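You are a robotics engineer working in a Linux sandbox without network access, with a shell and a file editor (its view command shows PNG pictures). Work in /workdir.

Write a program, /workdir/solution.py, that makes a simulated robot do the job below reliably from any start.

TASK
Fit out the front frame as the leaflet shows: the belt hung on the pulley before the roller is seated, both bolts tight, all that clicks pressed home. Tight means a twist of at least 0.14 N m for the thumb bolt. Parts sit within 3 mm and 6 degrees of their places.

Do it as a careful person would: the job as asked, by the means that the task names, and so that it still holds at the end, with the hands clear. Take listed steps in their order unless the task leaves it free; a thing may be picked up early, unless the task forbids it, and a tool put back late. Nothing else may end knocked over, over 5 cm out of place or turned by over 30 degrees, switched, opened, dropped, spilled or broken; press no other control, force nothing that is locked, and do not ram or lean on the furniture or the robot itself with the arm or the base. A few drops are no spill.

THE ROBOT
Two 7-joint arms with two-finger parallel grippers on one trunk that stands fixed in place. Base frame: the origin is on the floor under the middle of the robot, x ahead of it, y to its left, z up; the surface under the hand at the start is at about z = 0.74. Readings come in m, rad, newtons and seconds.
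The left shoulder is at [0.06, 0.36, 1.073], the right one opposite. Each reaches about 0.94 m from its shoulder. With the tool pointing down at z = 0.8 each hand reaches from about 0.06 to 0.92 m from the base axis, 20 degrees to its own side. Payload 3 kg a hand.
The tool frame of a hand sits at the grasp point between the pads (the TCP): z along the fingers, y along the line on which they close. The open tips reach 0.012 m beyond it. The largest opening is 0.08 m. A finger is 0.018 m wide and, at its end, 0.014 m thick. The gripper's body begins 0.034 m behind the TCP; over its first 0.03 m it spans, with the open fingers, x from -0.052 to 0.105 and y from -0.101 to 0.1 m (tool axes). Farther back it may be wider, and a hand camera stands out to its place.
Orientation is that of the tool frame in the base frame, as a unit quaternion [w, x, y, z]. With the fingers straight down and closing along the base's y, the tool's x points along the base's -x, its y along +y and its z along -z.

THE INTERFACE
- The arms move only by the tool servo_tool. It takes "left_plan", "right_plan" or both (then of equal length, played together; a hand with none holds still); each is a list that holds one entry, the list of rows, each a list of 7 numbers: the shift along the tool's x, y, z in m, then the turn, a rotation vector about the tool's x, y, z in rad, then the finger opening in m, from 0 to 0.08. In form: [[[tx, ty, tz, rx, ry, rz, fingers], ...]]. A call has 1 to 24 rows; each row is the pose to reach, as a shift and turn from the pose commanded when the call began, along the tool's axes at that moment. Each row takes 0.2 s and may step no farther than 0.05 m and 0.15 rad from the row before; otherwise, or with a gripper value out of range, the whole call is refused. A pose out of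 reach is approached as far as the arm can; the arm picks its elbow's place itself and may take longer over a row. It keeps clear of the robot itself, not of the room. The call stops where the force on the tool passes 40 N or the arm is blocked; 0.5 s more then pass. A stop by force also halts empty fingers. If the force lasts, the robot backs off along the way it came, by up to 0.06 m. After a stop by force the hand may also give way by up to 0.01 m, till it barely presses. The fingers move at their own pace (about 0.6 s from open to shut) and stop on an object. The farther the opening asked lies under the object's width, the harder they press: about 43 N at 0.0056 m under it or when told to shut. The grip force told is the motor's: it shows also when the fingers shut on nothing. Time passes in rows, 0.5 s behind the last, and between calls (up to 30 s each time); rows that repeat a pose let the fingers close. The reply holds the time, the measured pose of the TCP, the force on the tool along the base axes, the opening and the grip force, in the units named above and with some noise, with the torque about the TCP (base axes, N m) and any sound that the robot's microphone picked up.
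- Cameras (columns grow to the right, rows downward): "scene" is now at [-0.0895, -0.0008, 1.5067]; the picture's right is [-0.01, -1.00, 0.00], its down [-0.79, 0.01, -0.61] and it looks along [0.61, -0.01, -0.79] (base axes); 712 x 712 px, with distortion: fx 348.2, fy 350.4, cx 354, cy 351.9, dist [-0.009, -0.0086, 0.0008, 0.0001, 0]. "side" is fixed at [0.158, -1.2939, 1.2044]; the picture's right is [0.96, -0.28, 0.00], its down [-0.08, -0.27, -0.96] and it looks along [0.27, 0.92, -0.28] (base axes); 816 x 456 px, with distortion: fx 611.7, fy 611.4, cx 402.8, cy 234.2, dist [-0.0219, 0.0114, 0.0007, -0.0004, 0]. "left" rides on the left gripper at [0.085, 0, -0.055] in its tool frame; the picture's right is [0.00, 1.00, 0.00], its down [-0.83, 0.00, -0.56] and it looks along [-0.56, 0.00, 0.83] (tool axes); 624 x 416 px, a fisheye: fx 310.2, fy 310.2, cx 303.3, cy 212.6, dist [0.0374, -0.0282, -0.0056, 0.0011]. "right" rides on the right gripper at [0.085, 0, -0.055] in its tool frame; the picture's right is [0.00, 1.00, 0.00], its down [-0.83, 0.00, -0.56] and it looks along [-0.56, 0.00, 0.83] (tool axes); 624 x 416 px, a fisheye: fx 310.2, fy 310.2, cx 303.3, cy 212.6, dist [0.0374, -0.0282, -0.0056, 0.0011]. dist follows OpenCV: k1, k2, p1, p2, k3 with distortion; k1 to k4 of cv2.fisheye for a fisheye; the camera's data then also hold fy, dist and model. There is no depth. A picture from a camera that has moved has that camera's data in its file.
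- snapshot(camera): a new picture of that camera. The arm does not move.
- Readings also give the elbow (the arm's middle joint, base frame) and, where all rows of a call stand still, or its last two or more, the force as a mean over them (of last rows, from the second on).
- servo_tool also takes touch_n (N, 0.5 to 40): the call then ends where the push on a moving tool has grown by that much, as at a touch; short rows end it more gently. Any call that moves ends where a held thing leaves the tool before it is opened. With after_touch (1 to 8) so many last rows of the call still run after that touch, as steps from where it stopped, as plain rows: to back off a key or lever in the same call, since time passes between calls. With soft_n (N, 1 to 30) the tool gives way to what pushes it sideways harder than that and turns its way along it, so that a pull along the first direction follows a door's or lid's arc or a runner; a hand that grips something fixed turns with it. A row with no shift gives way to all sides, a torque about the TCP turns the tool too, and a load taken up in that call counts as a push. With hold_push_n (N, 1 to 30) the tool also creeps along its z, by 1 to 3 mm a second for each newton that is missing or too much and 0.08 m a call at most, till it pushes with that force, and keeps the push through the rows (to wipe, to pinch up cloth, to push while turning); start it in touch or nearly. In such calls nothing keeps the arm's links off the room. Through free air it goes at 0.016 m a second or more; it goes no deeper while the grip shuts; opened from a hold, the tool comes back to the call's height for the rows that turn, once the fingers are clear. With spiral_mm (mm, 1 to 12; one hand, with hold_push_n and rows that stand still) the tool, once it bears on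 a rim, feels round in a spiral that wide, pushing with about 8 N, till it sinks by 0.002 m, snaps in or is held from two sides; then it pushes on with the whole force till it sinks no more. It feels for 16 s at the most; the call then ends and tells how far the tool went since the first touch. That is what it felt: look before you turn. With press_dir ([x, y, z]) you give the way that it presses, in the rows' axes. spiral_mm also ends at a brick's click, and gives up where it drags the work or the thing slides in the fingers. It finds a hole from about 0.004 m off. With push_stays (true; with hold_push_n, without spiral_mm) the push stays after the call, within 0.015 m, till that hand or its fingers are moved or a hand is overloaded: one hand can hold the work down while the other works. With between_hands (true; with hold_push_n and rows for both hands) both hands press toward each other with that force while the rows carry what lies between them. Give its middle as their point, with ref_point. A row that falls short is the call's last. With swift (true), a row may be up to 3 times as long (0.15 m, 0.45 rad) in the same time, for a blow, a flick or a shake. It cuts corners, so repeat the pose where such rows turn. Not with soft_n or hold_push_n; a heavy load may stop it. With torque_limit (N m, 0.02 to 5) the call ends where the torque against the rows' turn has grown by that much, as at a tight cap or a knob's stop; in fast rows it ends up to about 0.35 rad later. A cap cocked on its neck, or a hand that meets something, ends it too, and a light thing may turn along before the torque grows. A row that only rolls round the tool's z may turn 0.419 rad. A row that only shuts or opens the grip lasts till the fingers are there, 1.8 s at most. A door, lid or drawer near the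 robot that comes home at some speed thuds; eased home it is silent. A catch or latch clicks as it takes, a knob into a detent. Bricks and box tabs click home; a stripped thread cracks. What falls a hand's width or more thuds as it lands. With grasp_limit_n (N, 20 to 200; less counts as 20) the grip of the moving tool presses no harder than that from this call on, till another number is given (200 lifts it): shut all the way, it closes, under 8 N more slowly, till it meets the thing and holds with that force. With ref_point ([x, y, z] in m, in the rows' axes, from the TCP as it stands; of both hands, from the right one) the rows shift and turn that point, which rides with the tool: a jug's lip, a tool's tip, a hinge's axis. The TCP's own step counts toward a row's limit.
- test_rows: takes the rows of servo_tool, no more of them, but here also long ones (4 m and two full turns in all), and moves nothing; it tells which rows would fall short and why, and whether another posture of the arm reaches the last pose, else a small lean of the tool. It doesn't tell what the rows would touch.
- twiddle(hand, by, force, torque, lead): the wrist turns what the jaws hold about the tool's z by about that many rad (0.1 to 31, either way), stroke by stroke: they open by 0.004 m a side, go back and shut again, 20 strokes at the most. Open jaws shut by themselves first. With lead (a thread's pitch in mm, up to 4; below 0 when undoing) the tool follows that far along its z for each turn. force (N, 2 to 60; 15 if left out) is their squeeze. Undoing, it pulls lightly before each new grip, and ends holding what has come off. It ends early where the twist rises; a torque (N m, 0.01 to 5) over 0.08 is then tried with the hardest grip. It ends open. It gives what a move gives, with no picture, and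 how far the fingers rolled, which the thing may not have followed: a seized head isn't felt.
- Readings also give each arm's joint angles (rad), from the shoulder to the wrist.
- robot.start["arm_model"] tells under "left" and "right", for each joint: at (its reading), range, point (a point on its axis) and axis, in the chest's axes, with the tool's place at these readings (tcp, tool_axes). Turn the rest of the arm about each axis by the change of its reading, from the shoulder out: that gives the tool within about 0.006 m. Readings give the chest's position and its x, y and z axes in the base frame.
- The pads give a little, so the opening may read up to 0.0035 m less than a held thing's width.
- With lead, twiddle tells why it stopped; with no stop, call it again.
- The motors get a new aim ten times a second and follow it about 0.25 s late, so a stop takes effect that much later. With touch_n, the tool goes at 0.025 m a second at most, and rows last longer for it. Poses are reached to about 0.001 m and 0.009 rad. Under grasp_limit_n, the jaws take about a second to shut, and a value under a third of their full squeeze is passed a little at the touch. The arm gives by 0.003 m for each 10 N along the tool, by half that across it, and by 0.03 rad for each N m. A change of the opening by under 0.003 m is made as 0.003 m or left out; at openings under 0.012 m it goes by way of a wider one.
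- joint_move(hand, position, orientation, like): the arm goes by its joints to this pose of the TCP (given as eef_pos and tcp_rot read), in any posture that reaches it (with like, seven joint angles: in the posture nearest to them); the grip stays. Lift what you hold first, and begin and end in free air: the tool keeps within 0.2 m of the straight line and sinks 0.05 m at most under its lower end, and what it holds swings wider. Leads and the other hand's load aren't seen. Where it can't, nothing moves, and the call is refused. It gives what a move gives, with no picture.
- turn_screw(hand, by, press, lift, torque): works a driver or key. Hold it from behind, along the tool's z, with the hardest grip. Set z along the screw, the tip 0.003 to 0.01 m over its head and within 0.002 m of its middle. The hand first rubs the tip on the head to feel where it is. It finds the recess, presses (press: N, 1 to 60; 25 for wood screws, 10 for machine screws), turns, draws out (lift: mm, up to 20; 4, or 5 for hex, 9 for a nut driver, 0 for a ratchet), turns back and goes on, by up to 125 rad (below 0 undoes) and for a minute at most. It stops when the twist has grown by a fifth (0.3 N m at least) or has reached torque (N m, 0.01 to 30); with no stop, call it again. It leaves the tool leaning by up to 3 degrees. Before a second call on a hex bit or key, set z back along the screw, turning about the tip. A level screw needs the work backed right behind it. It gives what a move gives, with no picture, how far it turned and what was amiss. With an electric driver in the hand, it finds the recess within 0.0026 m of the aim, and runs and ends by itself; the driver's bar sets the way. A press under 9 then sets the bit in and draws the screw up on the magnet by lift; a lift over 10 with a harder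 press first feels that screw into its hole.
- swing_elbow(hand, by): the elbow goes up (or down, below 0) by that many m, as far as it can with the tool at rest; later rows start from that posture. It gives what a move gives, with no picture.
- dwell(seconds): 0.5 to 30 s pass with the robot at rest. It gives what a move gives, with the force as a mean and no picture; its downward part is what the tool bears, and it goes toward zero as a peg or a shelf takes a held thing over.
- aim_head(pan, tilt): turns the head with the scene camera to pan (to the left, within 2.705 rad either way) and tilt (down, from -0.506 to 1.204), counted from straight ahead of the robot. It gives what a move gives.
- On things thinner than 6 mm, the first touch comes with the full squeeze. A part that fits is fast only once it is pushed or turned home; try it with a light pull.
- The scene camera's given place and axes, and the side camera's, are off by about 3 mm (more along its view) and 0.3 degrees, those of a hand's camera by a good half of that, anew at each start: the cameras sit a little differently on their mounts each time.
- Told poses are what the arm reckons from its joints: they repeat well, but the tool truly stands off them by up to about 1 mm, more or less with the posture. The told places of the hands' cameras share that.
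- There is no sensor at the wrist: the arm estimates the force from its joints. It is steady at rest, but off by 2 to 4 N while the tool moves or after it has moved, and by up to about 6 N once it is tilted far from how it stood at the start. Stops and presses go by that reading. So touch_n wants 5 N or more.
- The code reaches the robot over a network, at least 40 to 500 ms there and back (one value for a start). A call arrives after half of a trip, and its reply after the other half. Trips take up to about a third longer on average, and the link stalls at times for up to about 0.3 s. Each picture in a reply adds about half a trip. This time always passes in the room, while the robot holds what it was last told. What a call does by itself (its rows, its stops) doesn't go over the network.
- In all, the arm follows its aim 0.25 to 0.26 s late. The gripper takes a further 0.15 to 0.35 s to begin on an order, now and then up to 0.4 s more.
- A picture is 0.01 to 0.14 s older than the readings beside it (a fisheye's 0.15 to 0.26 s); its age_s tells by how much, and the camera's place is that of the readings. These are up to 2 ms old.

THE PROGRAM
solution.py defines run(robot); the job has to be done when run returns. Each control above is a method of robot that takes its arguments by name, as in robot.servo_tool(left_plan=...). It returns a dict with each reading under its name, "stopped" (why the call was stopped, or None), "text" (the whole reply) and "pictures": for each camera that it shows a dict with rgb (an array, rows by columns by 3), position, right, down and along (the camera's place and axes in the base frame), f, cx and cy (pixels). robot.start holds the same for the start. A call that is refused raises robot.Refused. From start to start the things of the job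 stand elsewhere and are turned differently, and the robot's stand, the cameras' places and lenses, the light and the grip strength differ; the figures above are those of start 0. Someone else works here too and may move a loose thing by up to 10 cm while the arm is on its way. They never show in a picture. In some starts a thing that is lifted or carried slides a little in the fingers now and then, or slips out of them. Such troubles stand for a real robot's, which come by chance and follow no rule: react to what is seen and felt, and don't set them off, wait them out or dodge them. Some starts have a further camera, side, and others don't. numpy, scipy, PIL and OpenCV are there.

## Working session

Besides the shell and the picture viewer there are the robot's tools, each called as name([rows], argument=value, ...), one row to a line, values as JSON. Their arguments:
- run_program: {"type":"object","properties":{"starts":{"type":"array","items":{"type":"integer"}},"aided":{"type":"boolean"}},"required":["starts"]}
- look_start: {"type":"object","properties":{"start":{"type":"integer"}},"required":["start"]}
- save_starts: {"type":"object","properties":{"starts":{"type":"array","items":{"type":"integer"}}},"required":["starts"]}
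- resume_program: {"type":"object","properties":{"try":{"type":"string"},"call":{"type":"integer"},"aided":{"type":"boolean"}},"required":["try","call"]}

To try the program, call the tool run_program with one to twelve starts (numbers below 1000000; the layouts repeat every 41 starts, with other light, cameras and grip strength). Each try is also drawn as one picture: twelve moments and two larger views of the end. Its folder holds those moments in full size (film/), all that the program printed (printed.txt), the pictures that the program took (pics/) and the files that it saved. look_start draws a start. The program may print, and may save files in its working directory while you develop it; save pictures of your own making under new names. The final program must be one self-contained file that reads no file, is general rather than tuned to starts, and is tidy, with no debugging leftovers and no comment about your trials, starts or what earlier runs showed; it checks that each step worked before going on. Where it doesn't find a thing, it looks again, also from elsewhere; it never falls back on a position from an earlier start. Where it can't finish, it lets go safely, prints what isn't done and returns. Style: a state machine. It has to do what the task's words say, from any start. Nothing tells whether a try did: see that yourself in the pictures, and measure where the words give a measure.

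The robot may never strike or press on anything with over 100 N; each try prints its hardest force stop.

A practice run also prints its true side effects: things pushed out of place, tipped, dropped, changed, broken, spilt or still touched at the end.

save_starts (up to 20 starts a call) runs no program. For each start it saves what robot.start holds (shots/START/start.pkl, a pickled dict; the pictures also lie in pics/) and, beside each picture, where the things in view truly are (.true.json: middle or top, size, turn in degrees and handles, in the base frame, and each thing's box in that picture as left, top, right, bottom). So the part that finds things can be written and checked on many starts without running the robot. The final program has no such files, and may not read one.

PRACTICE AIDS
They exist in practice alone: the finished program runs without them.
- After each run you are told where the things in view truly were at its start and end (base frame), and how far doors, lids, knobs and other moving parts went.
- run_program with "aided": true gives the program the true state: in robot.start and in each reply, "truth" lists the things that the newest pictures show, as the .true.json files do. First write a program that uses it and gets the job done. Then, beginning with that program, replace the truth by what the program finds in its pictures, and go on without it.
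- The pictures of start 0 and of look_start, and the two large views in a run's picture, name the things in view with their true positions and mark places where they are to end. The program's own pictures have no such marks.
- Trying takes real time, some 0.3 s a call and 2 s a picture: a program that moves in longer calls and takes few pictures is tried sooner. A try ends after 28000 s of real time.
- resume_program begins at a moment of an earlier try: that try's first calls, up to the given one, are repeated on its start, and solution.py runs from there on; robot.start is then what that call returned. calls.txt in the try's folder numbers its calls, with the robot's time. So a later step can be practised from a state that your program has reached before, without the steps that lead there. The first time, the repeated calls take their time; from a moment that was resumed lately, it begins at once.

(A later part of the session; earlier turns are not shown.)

```bash
cd /workdir/dev; cat src/30_vision.py src/35_find.py
```

```text
# ------------------------------------------------------------------ pictures

class View:
    """A picture with its lens, and the pose of its camera."""

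    def __init__(self, picture):
        self.rgb = np.asarray(picture["rgb"], np.float32)
        self.fisheye = picture.get("model") == "fisheye"
        self.focal = np.array([picture["f"], picture.get("fy", picture["f"])])
        self.middle = np.array([picture["cx"], picture["cy"]])
        self.dist = np.array(picture.get("dist", np.zeros(5)), float)
        axes = np.array([picture["right"], picture["down"], picture["along"]]).T
        self.pose = self.told = pose(picture["position"], Rotation.from_matrix(axes).as_rotvec())
        self.usable = np.pad(np.ones(np.subtract(self.rgb.shape[:2], 10), np.float32), 5)
        if self.fisheye:
            u, v = np.moveaxis((np.dstack(np.indices(self.usable.shape)[::-1]) - self.middle) / self.focal, 2, 0)
            self.usable[(np.hypot(u, v) > 1) | (v > 0.56 - 0.2 * u * u)] = 0     # the lens's rim and the hand's body
        self.shades = self.rgb / np.median(self.rgb, (0, 1))
        self.painted, self.frame_score = {}, 0

    @property
    def eye(self):
        return self.pose[:3, 3]

    def pixel_size(self, point):
        return np.linalg.norm(point - self.eye, axis=-1) / self.focal[0]

    def project(self, points):
        x, y, z = np.moveaxis(apply(inverse(self.pose), points), -1, 0)
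        k = self.dist
        if self.fisheye:
            r = np.sqrt(x * x + y * y) + 1e-12
            angle = np.minimum(np.arctan2(r, z), 1.4)
            a = angle * angle
            scale = angle / r * (1 + a * (k[0] + a * (k[1] + a * (k[2] + a * k[3]))))
            u, v = x * scale, y * scale
        else:
            z = np.maximum(z, 0.5 * np.sqrt(x * x + y * y) + 1e-12)
            x, y = x / z, y / z
            a = x * x + y * y
            scale = 1 + a * (k[0] + a * (k[1] + a * k[4]))
            u = x * scale + 2 * k[2] * x * y + k[3] * (a + 2 * x * x)
            v = y * scale + 2 * k[3] * x * y + k[2] * (a + 2 * y * y)
        return np.stack([u, v], -1) * self.focal + self.middle

    def across(self, points, tangents):
        """Where edge points fall in the picture, and the direction across the edge there."""
        pixels = self.project(points)
        return pixels, unit(self.project(points + 1e-4 * tangents) - pixels)[..., ::-1] * (1, -1)

    @staticmethod
    def sample(image, pixels):
        flat = pixels.reshape(-1, 2).astype(np.float32)
        rows = np.pad(flat, ((0, 256 - len(flat) % 256), (0, 0))).reshape(-1, 256, 2)
        values = cv2.remap(image, rows, None, cv2.INTER_LINEAR).reshape((-1,) + image.shape[2:])
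        return values[:len(flat)].reshape(pixels.shape[:-1] + image.shape[2:])

    def shows(self, points, bodies):
        seen = self.sample(self.usable, self.project(points)) > 0.5
        seen[seen] = ~hidden(self.eye, points[seen], bodies)
        return seen

    def blind(self, solids, place):
        """Leave out what these solids cover."""
        for solid in solids:
            hull = cv2.convexHull(self.project(apply(place, solid.skin(10 * MM))).astype(np.int32))
            cv2.fillConvexPoly(self.usable, hull, 0)
            cv2.polylines(self.usable, [hull], True, 0, 9)

    def balance(self, table_points):
        """Express colours in shares of the table's, whose brightness changes slowly across the picture."""
        smooth = cv2.GaussianBlur(self.rgb, (0, 0), 0.8)
        pixels = self.project(table_points).astype(int)
        colours = smooth[pixels[:, 1], pixels[:, 0]] if len(pixels) > 20 else smooth[self.usable > 0]
        shades = smooth / np.median(colours, 0)
        found = shades[pixels[:, 1], pixels[:, 0]]
        plain = (np.ptp(found, axis=1) < 0.12) & (np.abs(found.mean(1) - 1) < 0.4)
        sums = np.zeros((smooth.shape[0] // 4 + 1, smooth.shape[1] // 4 + 1, 2), np.float32)
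        np.add.at(sums, tuple(pixels[plain].T[::-1] // 4), np.c_[found[plain].mean(1), np.ones(plain.sum())])
        sums = cv2.GaussianBlur(sums, (0, 0), 7) + 1e-3
        self.shades = shades / cv2.resize(sums[..., 0] / sums[..., 1], smooth.shape[1::-1])[..., None]

    def paint(self, paint):
        """How much each pixel looks like this paint, from 0 to 1."""
        if paint is RIBBED and paint not in self.painted:
            grey = np.log(self.shades.mean(2) + 0.1)
            ripple = np.minimum(np.abs(grey - cv2.GaussianBlur(grey, (0, 0), 2.5)) / 0.06, 1)
            self.painted[paint] = cv2.morphologyEx(cv2.GaussianBlur(ripple, (0, 0), 2), cv2.MORPH_OPEN, np.ones((19, 19)))
        elif paint not in self.painted:
            colour = np.array(paint.colour, np.float32)
            light = np.clip(self.shades @ colour / (colour @ colour), paint.darkest, paint.brightest)
            miss = ((self.shades - light[..., None] * colour) ** 2) @ np.ones(3, np.float32)
            self.painted[paint] = np.exp(-0.5 * miss / (0.07 + 0.25 * colour.std() * light) ** 2)
        return self.painted[paint]

    @cached_property
    def grain(self):
        """At each pixel the doubled direction across the edge there, the longer the clearer the edge is."""
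        smooth = cv2.GaussianBlur(np.sqrt(self.rgb + 20), (0, 0), 1.0)
        du, dv = cv2.Sobel(smooth, -1, 1, 0), cv2.Sobel(smooth, -1, 0, 1)
        uu, vv, uv = [a @ np.ones(3, np.float32) for a in (du * du, dv * dv, du * dv)]
        noise = 12 * np.percentile((uu + vv)[self.usable > 0], 25) + 0.3
        return (np.dstack([uu - vv, 2 * uv]) / (uu + vv + noise)[..., None]).astype(np.float32)

    def edge_offsets(self, pixels, normals, reach):
        """How far across each expected edge the picture shows one, and how clearly."""
        steps = ticks(reach + 1.5, 0.5)
        spots = (pixels[:, None, None] + steps[:, None, None] * normals[:, None, None]
                 + ticks(2, 1)[:, None] * (normals[:, ::-1] * (1, -1))[:, None, None])
        profile = self.sample(self.rgb, spots).mean(2)
        slope = np.linalg.norm(profile[:, 4:] - profile[:, :-4], axis=2)
        before, here, after, steps = slope[:, :-2], slope[:, 1:-1], slope[:, 2:], steps[3:-3]
        peaks = np.sqrt(np.maximum(here - 4, 0)) * (here >= before) * (here > after)
        best = np.arange(len(pixels)), (peaks * np.exp(-0.5 * (steps / (0.6 * reach)) ** 2)).argmax(1)
        bend = np.minimum(before[best] - 2 * here[best] + after[best], -1e-6)
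        offsets = steps[best[1]] + np.clip(0.25 * (before[best] - after[best]) / bend, -0.5, 0.5)
        return offsets, (peaks[best] > 2) * np.minimum(here[best] / 25, 1)


class Sight:
    """What a view should show of a body: its lines, its painted inside and a rim around it, in its own axes."""

    def __init__(self, view, body, others, paint=None):
        self.view, self.paint, shape = view, paint, body.shape
        pixel = view.pixel_size(body.centre)
        eye = apply(body.back, view.eye)
        spacing = 2 ** round(np.log2(max(2.5 * pixel, shape.radius / 60) / MM)) * MM
        points, tangents = shape.outline(eye, spacing)
        plain = np.abs((unit(points - eye) * tangents).sum(1)) < 0.93
        seen = plain & view.shows(apply(body.pose, points), others)
        self.points, self.tangents = points[seen], tangents[seen]
        self.share = seen.sum() / max(plain.sum(), 1)
        self.weight = self.share ** 2 / pixel * MM if seen.sum() > 5 else 0
        self.inside = self.around = np.zeros((0, 3))
        if paint and self.weight:
            self.spread(body, others, eye, pixel)

    def spread(self, body, others, eye, pixel):
        painted = body.shape.painted
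        steps = np.linspace(-1, 1, 44) * (painted.radius + 4 * pixel + 2 * MM)
        plane = apply(pose(painted.centre, swing(Z, unit(eye - painted.centre))), grid(steps, steps, 0))
        rays = unit(plane - eye)
        depth = painted.hit(eye, rays, -0.5 * MM)
        inside = (eye + rays * np.minimum(depth, 9)[:, None])[depth < 9]
        if self.paint.on_top:
            inside = inside[apply(body.pose, inside)[:, 2] > body.top - 2.5 * MM]
        for mark in (s for s in body.shape.solids if s.flat):
            inside = inside[mark.distance(inside) > 1.5 * MM]
        near, far = (np.isfinite(body.shape.hit(eye, rays, k * (pixel + 0.5 * MM))) for k in (1, 2.5))
        kept = [p[self.view.shows(apply(body.pose, p), others)] for p in (inside, plane[far & ~near])]
        self.inside, self.around = (p[::len(p) // 70 + 1] for p in kept)

    def scores(self, poses):
        """How well the picture agrees with the body at each of some poses that are turned much alike:
        up to 1 for its lines and up to 1 more for its paint."""
        view, every = self.view, len(self.points) // 400 + 1
        points, middle = self.points[::every], poses[len(poses) // 2]
        u, v = view.across(apply(middle, points), self.tangents[::every] @ middle[:3, :3].T)[1].T
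        grain = view.sample(view.grain, view.project(apply_each(poses, points)))
        total = (grain[..., 0] @ (u * u - v * v) + grain[..., 1] @ (2 * u * v)) / len(points)
        for spots, worth in (self.inside, 1), (self.around, -0.5):
            if len(spots):
                total += worth * view.sample(view.paint(self.paint), view.project(apply_each(poses, spots))).mean(1)
        return total if len(self.inside) else 2.5 * total


def sights_of(body, views, others, paint=None):
    """The best few sights of a body."""
    def promise(view):
        return view.shows(points, []).mean() / view.pixel_size(body.centre)

    sights, points = [], apply(body.pose, body.shape.skin[::len(body.shape.skin) // 60 + 1])
    for view in sorted(views, key=promise, reverse=True):
        if sum(s.share for s in sights) < 2.5 and promise(view):
            sights.append(Sight(view, body, others, paint))
    return [s for s in sights if s.weight]


def agreement(sights, poses):
    if not sights:
        return np.zeros(len(poses))
    return np.average([s.scores(poses) for s in sights], 0, [s.weight for s in sights])


def best_shift(sights, place, shifts):
    """The shift of a body that the pictures agree with most: that pose and its score."""
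    poses = np.tile(place, (len(shifts), 1, 1))
    poses[:, :3, 3] += shifts
    scores = agreement(sights, poses)
    return poses[scores.argmax()], scores.max()


def spread_of(shift_mm, turn_deg):
    """The covariance of a pose from the standard deviations of its shifts and turns."""
    return np.diag(np.r_[np.broadcast_to(shift_mm, 3) * MM, np.broadcast_to(turn_deg, 3) * DEG] ** 2)


def fit(sights, place, expected, spread, axes, reaches=(4, 3, 2.5, 2, 2)):
    """Pull the lines of a body, beginning at a place, onto the edges in the pictures. How far it may be from
    its expected pose is given as a covariance in some axes. Returns its pose and the covariance that is left."""
    stiffness, own = np.linalg.inv(spread), inverse(axes) @ expected
    first = inverse(axes) @ place @ inverse(own)
    step = np.r_[first[:3, 3], rotvec(first)]
    for reach in reaches:
        normal, pull = stiffness.copy(), -stiffness @ step
        for sight in sights:
            view, points = sight.view, apply(place, sight.points)
            pixels, normals = view.across(points, sight.tangents @ place[:3, :3].T)
            offsets, weights = view.edge_offsets(pixels, normals, reach)
            weights = weights / (1 + (4 * offsets / reach) ** 2) / (1 + len(points) / 200)
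            slopes = np.stack([((view.project(points + 1e-5 * axis) - pixels) * normals).sum(1) / 1e-5
                               for axis in axes[:3, :3].T], 1)
            slopes = np.c_[slopes, np.cross(apply(inverse(axes), points), slopes)]
            normal += slopes.T @ (slopes * weights[:, None])
            pull += slopes.T @ (weights * offsets)
        step += np.linalg.solve(normal, pull)
        place = axes @ pose(step[:3], step[3:]) @ own
    return place, np.linalg.inv(normal)


class Camera:
    """Learns from the frame's edges in each picture where the bench stands and how the camera sits."""

    PLAY = spread_of(0.4, 0.08)     # what is left unexplained from one posture to the next

    def __init__(self, bench, bench_spread, mount_spread):
        self.bench, self.mount = bench, np.eye(4)
        self.spread = np.block([[bench_spread, np.zeros((6, 6))], [np.zeros((6, 6)), mount_spread]])

    def register(self, view, others):
        """Give the view its pose in the bench axes. Returns the pose of the robot's base in them."""
        view.pose = inverse(self.bench) @ view.told @ self.mount
        lever = adjoint(view.pose)
        effect = np.hstack([np.eye(6), -lever])
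        before = effect @ self.spread @ effect.T + lever @ self.PLAY @ lever.T
        sights = sights_of(Body(FRAME, ORIGIN), [view], others)
        doubt = np.sqrt(before[0, 0] + before[1, 1])
        steps, results = ticks(2.5 * doubt, 0.25 * MM + doubt / 7), []
        for height in ticks(1.2 * np.sqrt(before[2, 2]), 2.5 * MM):
            place = pose(height * Z)
            for _ in range(2):
                place, _ = best_shift(sights, place, grid(steps, steps, 0))
                place, after = fit(sights, place, ORIGIN, before, ORIGIN, (6, 4, 3, 2.5, 2, 2))
            results.append((agreement(sights, [place])[0], place, after))
        view.frame_score, place, after = max(results, key=lambda result: result[0])
        gain = self.spread @ effect.T @ np.linalg.inv(before)
        change = gain @ np.r_[place[:3, 3], rotvec(place)]
        self.spread -= gain @ (before - after) @ gain.T
        self.bench, self.mount = self.bench @ pose(change[:3], change[3:6]), self.mount @ pose(change[6:9], change[9:])
        view.pose = inverse(place) @ view.pose
        view.dbg = (doubt, place, view.frame_score, sum(len(s.points) for s in sights))  #DBG
        return view.pose @ inverse(view.told @ self.mount)


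# ------------------------------------------------------------------ finding things

SIGHT_RANGE = 0.4       # from how far a hand's camera still tells the parts apart
CELL = 6 * MM
NO_MATCH, WEAK_MATCH, FAIR_MATCH, CLEAR_MATCH = 0.5, 0.8, 1.1, 1.3


def floor_height(points):
    """The height of what a loose part would lie on: the frame's tray or the table."""
    return (np.abs(points - TRAY.centre)[..., :2] < TRAY.half[:2]).all(-1) * (TRAY.centre + TRAY.half)[2]


def floor_grid(cell):
    """Points on the floor of the work area, in rows along x and columns along y."""
    xs, ys = np.arange(-0.27 + cell / 2, 0.36, cell), np.arange(-0.468 + cell / 2, 0.468, cell)
    points = grid(xs, ys, 0).reshape(len(xs), len(ys), 3)
    return points + floor_height(points)[..., None] * Z


FLOOR = floor_grid(CELL)


def find_frame(view):
    """The pose of the bench axes in the base axes, roughly: a dark U with a light table in and around it."""
    dark = np.concatenate([grid(ticks(30, 15) + 35, ticks(180, 30), 35), grid(100, ticks(210, 30), 70),
                           grid(ticks(100, 20), (-210, 210), 65)]) * MM
    light = np.concatenate([grid((-70, -40, -10), ticks(170, 34), 0), grid(ticks(120, 30) + 40, (-275, 275), 0),
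                            grid(150, ticks(200, 40), 60)]) * MM
    navy = cv2.GaussianBlur(view.paint(NAVY), (0, 0), 2)
    poses = [pose((x, y, TABLE_HEIGHT), yaw * Z)
             for x, y, yaw in grid(0.62 + ticks(0.27, 0.015), ticks(0.3, 0.015), ticks(20, 5) * DEG)]
    contrast = [view.sample(navy, view.project(apply_each(poses, points))).mean(1) for points in (dark, light)]
    return nudge(FRAME, poses[np.argmax(contrast[0] - contrast[1])], [view], [], 36 * MM, 7 * DEG)


def find_leaflet(view):
    """The pose of the leaflet, roughly: a sheet that leans back, with print inside a blank margin."""
    ink = np.minimum(cv2.morphologyEx(view.rgb.mean(2), cv2.MORPH_BLACKHAT, np.ones((7, 7))) / 30, 1)
    ink = cv2.GaussianBlur(ink, (0, 0), 2.5)
    inside = grid(0, ticks(190, 38), 170 + ticks(100, 25)) * MM
    outside = np.concatenate([grid(0, (-235, 235), 170 + ticks(100, 20)), grid(0, ticks(200, 25), 325)]) * MM
    poses = [pose((x, y, 0), yaw * Z) @ LEAFLET_LEAN
             for x, y, yaw in grid(0.2 + ticks(0.1, 0.0125), ticks(0.25, 0.0125), ticks(25, 5) * DEG)]
    contrast = [view.sample(ink, view.project(apply_each(poses, points))).mean(1) for points in (inside, outside)]
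    return poses[np.argmax(contrast[0] - contrast[1])]


def nudge(shape, place, views, others, reach, turn):
    """The pose near this one, by a level shift and a turn about the vertical, that suits the views best."""
    sights, steps = sights_of(Body(shape, place), views, others), ticks(reach, 3 * MM)
    return max((best_shift(sights, turned(place, yaw * Z, place[:3, 3]), grid(steps, steps, 0))
                for yaw in ticks(turn, 1 * DEG)), key=itemgetter(1))[0]


def likely_places(kind, lying, views, others):
    """Points of the floor where the views show a patch of a kind's paint in about its size, the likeliest first."""
    painted = Body(kind.shape.painted, lying)
    floor, lift, sums = floor_grid(CELL / 2), painted.top * (1 if kind.paint.on_top else 0.5) * Z, 0
    for view in views:
        seen = view.shows(FLOOR + lift, others) / (view.pixel_size(FLOOR) / MM) ** 2
        seen = cv2.resize(seen, floor.shape[1::-1])
        sums += np.dstack([seen * view.sample(view.paint(kind.paint), view.project(floor + lift)), seen])
    steps = ticks(painted.shape.radius + 15 * MM, CELL / 2)
    cells = grid(steps, steps, 0)
    ring = np.round(np.linalg.norm(cells, axis=1) / (1.5 * MM)).astype(int)

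    def mean_over(area):
        kernel = (np.bincount(ring, area) / np.maximum(np.bincount(ring), 1))[ring] / area.sum()
        total = cv2.filter2D(sums, -1, kernel.reshape(len(steps), -1), borderType=cv2.BORDER_CONSTANT)
        return total[..., 0] / (total[..., 1] + 0.05)

    inner, near, far = (np.isfinite(painted.hit(9 * Z, unit(cells - 9 * Z), grow * MM)) for grow in (0.5, 5, 14))
    response = mean_over(inner) - mean_over(far & ~near)
    peaks = (response == cv2.dilate(response, np.ones((7, 7)))) & (response > 0.12)
    places = floor[peaks][np.argsort(-response[peaks])]
    likely_places.dbg = np.sort(response[peaks])[::-1]  #DBG
    return [p for p in places[:12] if gaps((p + painted.centre)[None], others, 5 * MM)[0] > 3 * MM]


@dataclass
class Match:
    """A pose for a part, how well the views agree with it, and how much of the part the best one shows."""
    pose: np.ndarray
    score: float
    share: float


def judged(sights, place):
    return Match(place, agreement(sights, [place])[0], max((s.share for s in sights), default=0))


def settle(kind, guess, views, others, reach, yaws=(0,)):
    """Match a resting part near a guess: shifted by up to reach, and turned by about one of the yaws."""
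    def sights_at(T):
        return sights_of(Body(kind.shape, T), views, others, kind.paint)

    def spun(T, angles):
        return [turned(T, yaw * Z, apply(T, kind.shape.centre)) for yaw in ((0,) if kind.spins(T) else angles)]

    steps = ticks(reach, 1.5 * MM)
    place, _ = max((best_shift(sights_at(T), T, grid(steps, steps, 0)) for T in spun(guess, yaws)), key=itemgetter(1))
    sights, steps = sights_at(place), ticks(min(reach, kind.shape.radius / 8), 1 * MM)
    fine = ticks(min(9 * DEG, 10 * MM / kind.shape.radius), 1.7 * MM / kind.shape.radius)
    place, _ = max((best_shift(sights, T, grid(steps, steps, 0)) for T in spun(place, fine)), key=itemgetter(1))
    sights, spread = sights_at(place), spread_of((2, 2, 0.2), (0.1, 0.1, 0.01 if kind.spins(place) else 4))
    return judged(sights, fit(sights, place, place, spread, pose(apply(place, kind.shape.centre)))[0])


def candidates(kind, views, others):
    """Matches of a kind of part wherever it may be, the likelier places first."""
    for stand in kind.stands:
        if gaps(apply(stand, kind.shape.painted.centre[None]), others, 5 * MM)[0] > 0:
            yield settle(kind, stand, views, others, 3 * MM)
    if kind.paint and not kind.stands:
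        for place in likely_places(kind, ORIGIN, views, others)[:5]:
            match = settle(kind, pose(place), views, others, 5 * MM + kind.shape.radius / 6, np.arange(0, 180, 15) * DEG)
            if TABLE.distance(match.pose[None, :3, 3] * (1, 1, 0) - 20 * MM * Z)[0] < -6 * MM:
                yield match


def locate_held(kind, expected, tool, view, others):
    """Match a part between the fingers, where it may have slid or tipped since it was taken."""
    def tipped_by(angle):
        def sights_at(T):
            return sights_of(Body(kind.shape, T), [view], others, paint)

        start = turned(expected, angle * tool[:3, 1], pads[:3, 3])
        place, _ = best_shift(sights_at(start), start, shifts)
        for _ in range(2):
            place, _ = fit(sights_at(place), place, start, spread_of((2.5, 0.7, 3), (0.4, 1.5, 0.7)), pads)
        return judged(sights_at(place), place)

    pads, paint = tool @ pose(3 * MM * Z), None if kind.paint in (CREAM, RIBBED) else kind.paint
    shifts = grid(ticks(7 * MM, 1 * MM), ticks(0.7 * MM, 0.7 * MM), ticks(11 * MM, 1 * MM)) @ tool[:3, :3].T
    straight, tipped = tipped_by(0), max(map(tipped_by, ticks(25, 5) * DEG), key=attrgetter("score"))
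    note("held", *[x for m in (straight, tipped) for x in (m.score, m.share, p6(inverse(pads) @ m.pose @ inverse(expected) @ pads))])  #DBG
    return tipped if tipped.score > straight.score + 0.3 else straight
```

```bash
cd /workdir/dev; cat src/45_bench.py src/50_plan.py
```

```text
# ------------------------------------------------------------------ what is known of the bench

@dataclass(eq=False)
class Piece:
    """One part. It has no pose while it is in a hand or not found."""
    kind: Kind
    pose: np.ndarray = None
    fitted: bool = False
    lost_at: np.ndarray = None

    def lose(self, near):
        self.pose, self.lost_at = None, near[:3, 3]


class Bench:
    """The things on the table, and ways for a hand among them."""

    def __init__(self):
        self.fixtures = [Body(shape, ORIGIN) for shape in (FRAME, STANDS, NEXT_JOB, TABLE)]
        self.pieces = [Piece(kind) for kind, _ in STEPS]

    def bodies(self, but=None):
        return self.fixtures + [Body(p.kind.shape, p.pose) for p in self.pieces if p.pose is not None and p is not but]

    def look(self, hand, held=()):
        bodies = [*self.bodies(), *held]
        view = hand.look(bodies[1:])
        table = FLOOR[::2, ::2].reshape(-1, 3) * (1, 1, 0) + 2 * MM * Z
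        view.balance(table[view.shows(table, bodies)])
        return view

    @property
    def missing(self):
        return [piece for piece in self.pieces if piece.pose is None]

    def discover(self, views, least):
        """Give the missing pieces the best matches that the views hold for them."""
        while self.missing:
            wanted, matches = Counter(piece.kind for piece in self.missing), []
            for kind, count in wanted.items():
                for match in candidates(kind, views, self.bodies()):
                    matches.append((match, kind))
                    count -= match.score > CLEAR_MATCH
                    if not count:
                        break
            for match, kind in sorted(matches, key=lambda found: -found[0].score):
                piece = next((piece for piece in self.missing if piece.kind is kind), None)
                note("  match", kind.name, p6(match.pose), match.score, match.share, piece is not None) if match.score > 0.6 else 0  #DBG
                if piece and match.score > least and match.share > 0.25 and fits(kind, match.pose, self.bodies()):
                    piece.pose = match.pose
            if len(self.missing) == wanted.total():
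                break

    def review(self, view):
        """Forget the places of loose pieces that are no longer there."""
        for piece in (p for p in self.pieces if p.pose is not None and not p.fitted):
            if np.linalg.norm(piece.pose[:3, 3] - view.eye) < SIGHT_RANGE:
                sights = sights_of(Body(piece.kind.shape, piece.pose), [view], self.bodies(piece), piece.kind.paint)
                steps = ticks(3 * MM, 1 * MM)
                match = judged(sights, best_shift(sights, piece.pose, grid(steps, steps, 0))[0])
                note("  review", piece.kind.name, p6(piece.pose), match.score, match.share) if match.share > 0.6 and match.score < 0.9 else 0  #DBG
                if match.share > 0.6 and match.score < NO_MATCH:
                    piece.lose(piece.pose)


def fits(kind, place, bodies):
    """Whether a part could be at this pose without reaching into something else."""
    core = 0.7 * kind.shape.painted.skin + 0.3 * kind.shape.painted.centre
    return gaps(apply(place, core), bodies, 1 * MM).min() > -1 * MM


def room(poses, opening, bodies, load=()):
    """The least gap that the hand and what it holds keep from the bodies at these poses. That of the hand's
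    body counts a third."""
    fingers, rest = gripper(round(opening / MM))
    near = gaps(apply_each(poses, np.vstack([fingers.skin, *load])), bodies, 12 * MM)
    return min(near.min(), gaps(apply_each(poses, rest.skin), bodies, 36 * MM).min() / 3)


def route(hand, start, end, bodies, load=()):
    """Poses that lead from start straight up, across as low as is safe, and straight down to end."""
    count = 2 + int(distance_between(start, end) / (20 * MM) + angle_between(start, end) / (12 * DEG))
    for level in min(start[2, 3], end[2, 3]) + np.arange(0, 0.36, 0.02):
        A, B = (shifted(T, max(level - T[2, 3], 0) * Z) for T in (start, end))
        if all(room([T], hand.opening, bodies, load) > 10 * MM for T in hand.between(A, B, np.linspace(0, 1, count))):
            return [A, B, end]
    raise Hindered("no free way for the hand")


def lookouts(hands, spots, worth, bodies):
    """Hands and tool poses to look from, with the worth of the spots that each would show, the best first."""
    options = []
    for eye in grid(np.arange(-0.33, 0.3, 0.1), ticks(0.45, 0.1125), 0.25):
        open_to = np.linalg.norm(spots - eye, axis=1) < SIGHT_RANGE
        open_to[open_to] = ~hidden(eye, spots[open_to], bodies)
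        for hand, yaw, lean in itertools.product(hands, np.arange(0, 360, 45) * DEG, (0, -25 * DEG)):
            tool = tool_pose(eye, yaw, lean) @ pose(-hand.lens[:3, 3])
            if open_to.any() and eye[1] * hand.side > -0.15 and hand.strain(tool) < 0.92:
                hand.field.pose = tool @ hand.lens
                gain = worth[open_to] @ hand.field.shows(spots[open_to], [])
                effort = np.linalg.norm(hand.posture(tool) - hand.posture(hand.aim))
                options.append((gain / (1 + 0.1 * effort), hand, tool))
    return sorted(options, key=lambda option: -option[0])


# ------------------------------------------------------------------ choosing grasps

HOVER = 70 * MM
LEANS = np.array([0, -10, 10, -20, 20, -30, 28, -40, 35, -48, 42]) * DEG
SLIDES = np.array([0, -2, 2, -4, 4, -6, 6]) * 12.5 * MM


@dataclass
class Access:
    """How a hand gets to a pose from above: the poses on the way back up, and how far the fingers are open."""
    cost: float = np.inf
    way: list = None
    opening: float = 0


@dataclass
class Transfer:
    """How a hand takes a piece and where it leaves it. The hold is the tool's pose in the piece's axes."""
    cost: float = np.inf
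    hand: Hand = None
    piece: Piece = None
    hold: np.ndarray = None
    width: float = 0
    pick: Access = None
    goal: np.ndarray = None
    aside: bool = False


@cache
def holds(kind):
    """The ways to hold a kind of part, as cost, hold and width, the handiest first."""
    found = []
    for (rank, grip), lean, back, high in itertools.product(enumerate(kind.grips), LEANS, (0, 5 * MM), (0, 1)):
        spare = grip.band[1] - grip.band[0] - 8 - 5 * abs(np.sin(lean))
        if (back and not lean) or (high and spare < 4) or ((lean or high) and kind in (ROLLER, BOLT)):
            continue
        height = (grip.band[0] + high * spare + 9 * (np.cos(lean) + abs(np.sin(lean)))) * MM
        hold = tool_pose((-np.sign(lean) * back, 0, height), 0, lean) @ pose(-3 * MM * Z)
        found += [(2 * rank + abs(lean) / (14 * DEG) + 400 * back + 4 * high,
                   pose(turn=((grip.turn or 0) + more) * DEG * Z) @ hold, grip.width * MM)
                  for more in ((0, 180) if kind.ways_round == 1 else (0,))]
    return sorted(found, key=itemgetter(0))


def effort(hand, tool):
    """The cost of a pose for the arm alone."""
    strain = max(hand.strain(tool), hand.strain(shifted(tool, max(0.13 - tool[2, 3], 0) * Z)))
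    turn = abs(hand.posture(tool)[-1] - hand.posture(hand.aim)[-1])
    failures = sum(distance_between(tool, T) < 40 * MM and angle_between(tool, T) < 16 * DEG for T in hand.failed_at)
    return np.inf if strain > 1 else 10 * max(strain - 0.8, 0) + 0.3 * turn + 4 * failures


def way_up(hand, tool, opening, bodies, target=None, slides=(0,)):
    """The access to one pose. To get out from under something, the hand may first slide level."""
    best = Access()
    if room([tool], opening, bodies) < 1.2 * MM:
        return best
    ahead = unit(tool[:3, 0] * (1, 1, 0))
    for slide in slides:
        cost = 2 + abs(slide) / (25 * MM) if slide else 0
        if cost >= best.cost:
            break
        level = [2 * MM * Z + ahead * s for s in np.linspace(0, slide, 1 + round(abs(slide) / (12.5 * MM))) if slide]
        shifts = level + [ahead * slide + height * MM * Z for height in (6, 14, 24, 36, 50, 70, 95, 130)]
        gap = room([shifted(tool, shift) for shift in shifts], opening, bodies)
        above = shifted(tool, ahead * slide + HOVER * Z)
        if target:
            points = apply(target.pose, target.shape.skin[::3])
            points = points[points[:, 2] > target.top - 8 * MM]
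            gap = min(gap, gaps(points + np.array(shifts)[:, None], bodies, 5 * MM).min() + 2 * MM)
            cost += 4 * hidden(apply(above, hand.lens[:3, 3]), points, bodies).mean() ** 2
        cost += max(6 - gap / MM, 0)
        if gap > 1.5 * MM and cost < best.cost:
            best = Access(cost, [tool, *[shifted(tool, shift) for shift in level[::2]], above], opening)
    return best


def best_access(hand, tools, openings, bodies, target=None, limit=np.inf):
    """The cheapest access to any of some poses, with the first of the openings that there is room for."""
    best = Access()
    options = [(effort(hand, tool) + 2 * rank, tool, opening) for tool in tools for rank, opening in enumerate(openings)]
    for cost, tool, opening in sorted(options, key=itemgetter(0)):
        if cost >= min(best.cost, limit):
            break
        access = way_up(hand, tool, opening, bodies, target, SLIDES if target else (0,))
        access.cost += cost
        best = min(best, access, key=attrgetter("cost"))
    return best


def put_access(hand, kind, hold, width, goal, bodies, limit=np.inf):
    return best_access(hand, [goal @ turn @ hold for turn in kind.turns], [width + 6 * MM], bodies, limit=limit)


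def plan_transfer(hands, piece, goal, bodies):
    """The cheapest way to bring a piece to a goal in one go."""
    best, kind = Transfer(), piece.kind
    for (cost, hold, width), hand in itertools.product(holds(kind), hands):
        pick = best_access(hand, [piece.pose @ turn @ hold for turn in kind.turns], [width + 12 * MM, width + 6 * MM],
                           bodies, Body(kind.shape, piece.pose), best.cost - cost)
        if cost + pick.cost < best.cost:
            cost += pick.cost + put_access(hand, kind, hold, width, goal, bodies, best.cost - cost - pick.cost).cost
            best = min(best, Transfer(cost, hand, piece, hold, width, pick, goal), key=attrgetter("cost"))
    return best


def plan_belt(hands, piece, roller, bodies):
    """A way to take the belt by its wall, slanting, so that a quarter turn stands it up in front of the pulley."""
    hold = tool_pose((48.2 * MM, 0, 14.5 * MM), 90 * DEG, -45 * DEG) @ pose(-3 * MM * Z)
    goal, best = roller @ BELT_ON_PULLEY, Transfer()
    for hand in (hand for hand in hands if hand.strain(goal @ hold) < 1):
        pick = best_access(hand, [piece.pose @ turn @ hold for turn in BELT.turns], [20 * MM], bodies, Body(BELT.shape, piece.pose))
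        best = min(best, Transfer(pick.cost, hand, piece, hold, 3 * MM, pick, goal), key=attrgetter("cost"))
    return best


def on_table(points, margin):
    return TABLE.distance(points * (1, 1, 0) + TABLE.centre * Z) < -margin


def headroom(spots, bodies, most):
    """How far places on the floor are from what is tall enough to be in the way of a hand's body."""
    return gaps(spots + 70 * MM * Z, [body for body in bodies if body.top > 45 * MM], most)


def free_spots(body, bodies):
    """Places on the table with room for a part and for a hand around it, the better and nearer ones first."""
    spots = FLOOR[::4, ::4].reshape(-1, 3)
    spots = spots[(spots[:, 2] == 0) & on_table(spots, body.shape.radius + 15 * MM)]
    spots = spots[gaps(spots + 10 * MM * Z, [b for b in bodies if b.shape is not TABLE], 0.2) > body.shape.radius + 25 * MM]
    return spots[np.argsort(0.12 * np.linalg.norm(spots - body.centre, axis=1) - headroom(spots, bodies, 0.12))]


@cache
def pushers():
    """Ways to push along x with a finger that just clears the floor at the origin: cost, tool pose and opening."""
    found = []
    for yaw, lean, roll, finger in grid(np.arange(0, 360, 22.5) * DEG, np.array([0, 18, -25, -47]) * DEG,
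                                        ticks(16, 16) * DEG, (0, LEFT, RIGHT)):
        tool, opening = tool_pose((0, 0, 0), yaw, lean) @ pose(turn=roll * X), abs(finger) * FULL_OPENING
        skin = gripper(round(opening / MM))[0].skin
        tip = apply(tool, skin[skin[:, 1] * finger >= 0])
        lowest = tip[:, 2].min()
        if lowest < apply(tool, skin)[:, 2].min() + 1 * MM:
            tip = tip[tip[:, 2] < lowest + 15 * MM]
            cost = abs(lean) / (40 * DEG) + abs(roll) / (12 * DEG) + 2 * np.sin(2 * yaw) ** 2 + abs(finger) / 2
            found.append((cost, shifted(tool, (-tip[:, 0].max(), -tip[:, 1].mean(), 3.5 * MM - lowest)), opening))
    return sorted(found, key=itemgetter(0))


def plan_push(hands, piece, bodies):
    """A way to push a piece that is hard to get at along the floor, to where there is more room round it."""
    body, best = Body(piece.kind.shape, piece.pose), Transfer()
    skin, lengths = apply(piece.pose, body.shape.skin), np.arange(1, 9) * 12 * MM
    foot, things = np.r_[body.centre[:2], skin[:, 2].min()], [*bodies, body]
    for heading in np.arange(0, 360, 22.5) * DEG:
        axes = pose(foot, heading * Z)
        shifts = np.outer(lengths, axes[:3, 0])
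        costs = (75 * MM - headroom(foot + shifts, bodies, 75 * MM)) / (6 * MM) + lengths / (40 * MM)
        free = gaps(skin[skin[:, 2] > foot[2] + 2 * MM] + shifts[:, None], bodies, 1 * MM).min(1) > -1 * MM
        shifts = shifts[np.minimum.accumulate(free & on_table(foot + shifts, body.shape.radius + 8 * MM))]
        costs = costs[:len(shifts)]
        behind = axes @ pose((apply(inverse(axes), skin)[:, 0].min() - 4 * MM) * X)
        for cost, tool, opening in pushers() if len(shifts) > 1 else ():
            if cost + costs[1:].min() >= best.cost:
                break
            tool = behind @ tool
            hand = min(hands, key=lambda hand: effort(hand, tool))
            cost += effort(hand, tool)
            if cost + costs[1:].min() < best.cost and room([tool], opening, things) > 2 * MM:
                ends = list(itertools.takewhile(lambda end: room([end], opening, bodies) > 2 * MM,
                                                (shifted(tool, shift) for shift in shifts)))
                if len(ends) > 1 and cost + costs[1:len(ends)].min() < best.cost:
                    last, access = 1 + costs[1:len(ends)].argmin(), way_up(hand, tool, opening, things, slides=SLIDES)
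                    access.way = access.way and [ends[last], *access.way]
                    push = Transfer(cost + costs[last] + access.cost, hand, piece, pick=access, goal=shifted(piece.pose, shifts[last]))
                    best = min(best, push, key=attrgetter("cost"))
    return best


def loose_grasps(kind, body):
    """Grasps that need not meet a part's faces squarely, as cost, tool pose with the part midway between the
    fingers, width, and how far to the side the hand comes down, so that closing draws the part over."""
    skin, found = apply(body.pose, body.shape.skin), []
    floor = skin[:, 2].min()
    for yaw, lean, roll, back, high in grid(np.arange(0, 360, 15) * DEG, np.array([0, 20, -25, -48]) * DEG,
                                            ticks(14, 14) * DEG, np.array([0, 7, 14]) * MM, (0, 1)):
        tool = tool_pose(body.centre, yaw, lean) @ pose(turn=roll * X) @ pose(-3 * MM * Z)
        tips = apply(tool, grid((-9, 9), (-35, 35), 12) * MM)[:, 2].min()
        level = max(floor + 3 * MM, body.top - (9 + 20 * abs(roll)) * MM) if high else floor + 3 * MM
        tool = shifted(tool, (level - tips) * Z + back * (np.sign(lean) or 1) * unit(tool[:3, 0] * (1, 1, 0)))
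        x, y, z = apply(inverse(tool), skin).T
        caught = y[(np.abs(x) < 7.5 * MM) & (np.abs(z - 3 * MM) < 7.5 * MM)]
        if len(caught) and np.ptp(caught) > 0.7 * np.ptp(y):
            width, tool = np.ptp(caught), tool @ pose((caught.max() + caught.min()) / 2 * Y)
            askew = 0 if kind.spins(body.pose) else np.arccos(np.abs(tool[:3, 1] @ body.pose[:3, :3]).max())
            cost = abs(lean) / (30 * DEG) + abs(roll) / (7 * DEG) + askew / (8 * DEG) + 200 * back
            spare = (FULL_OPENING - width) / 2 - 4 * MM
            found += [(cost + 60 * abs(side), tool, width, side) for side in (0, spare, -spare) if spare > 0]
    return sorted(found, key=itemgetter(0))


def plan_aside(hands, piece, bodies):
    """A way to bring a piece that is hard to get at to where it stands free."""
    body = Body(piece.kind.shape, piece.pose)
    spots = free_spots(body, bodies)[:60:4]
    for cost, tool, width, side in loose_grasps(piece.kind, body):
        opening = min(width + 2 * abs(side) + 14 * MM, FULL_OPENING)
        hand = min(hands, key=lambda hand: effort(hand, tool))
        if effort(hand, tool) == np.inf or room([tool @ pose(side * Y)], opening, [*bodies, body]) < 2 * MM:
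            continue
        pick, hold = way_up(hand, tool @ pose(side * Y), opening, bodies, body, SLIDES), body.back @ tool
        for spot in spots if pick.way else ():
            if put_access(hand, piece.kind, hold, width, pose(spot), bodies).way:
                return Transfer(cost + pick.cost, hand, piece, hold, width, pick, pose(spot), True)
    return Transfer()


def press_access(hand, point, bodies):
    """The cheapest access that sets the tips of the shut fingers on a point."""
    for lean in LEANS:
        tools = [tool_pose(point, yaw, lean) @ at_mm(-9 * np.sign(lean), 0, -12) for yaw in np.arange(0, 360, 15) * DEG]
        access = best_access(hand, tools, [0], bodies)
        if access.way:
            return access
    raise Hindered("no room to press it home")
```

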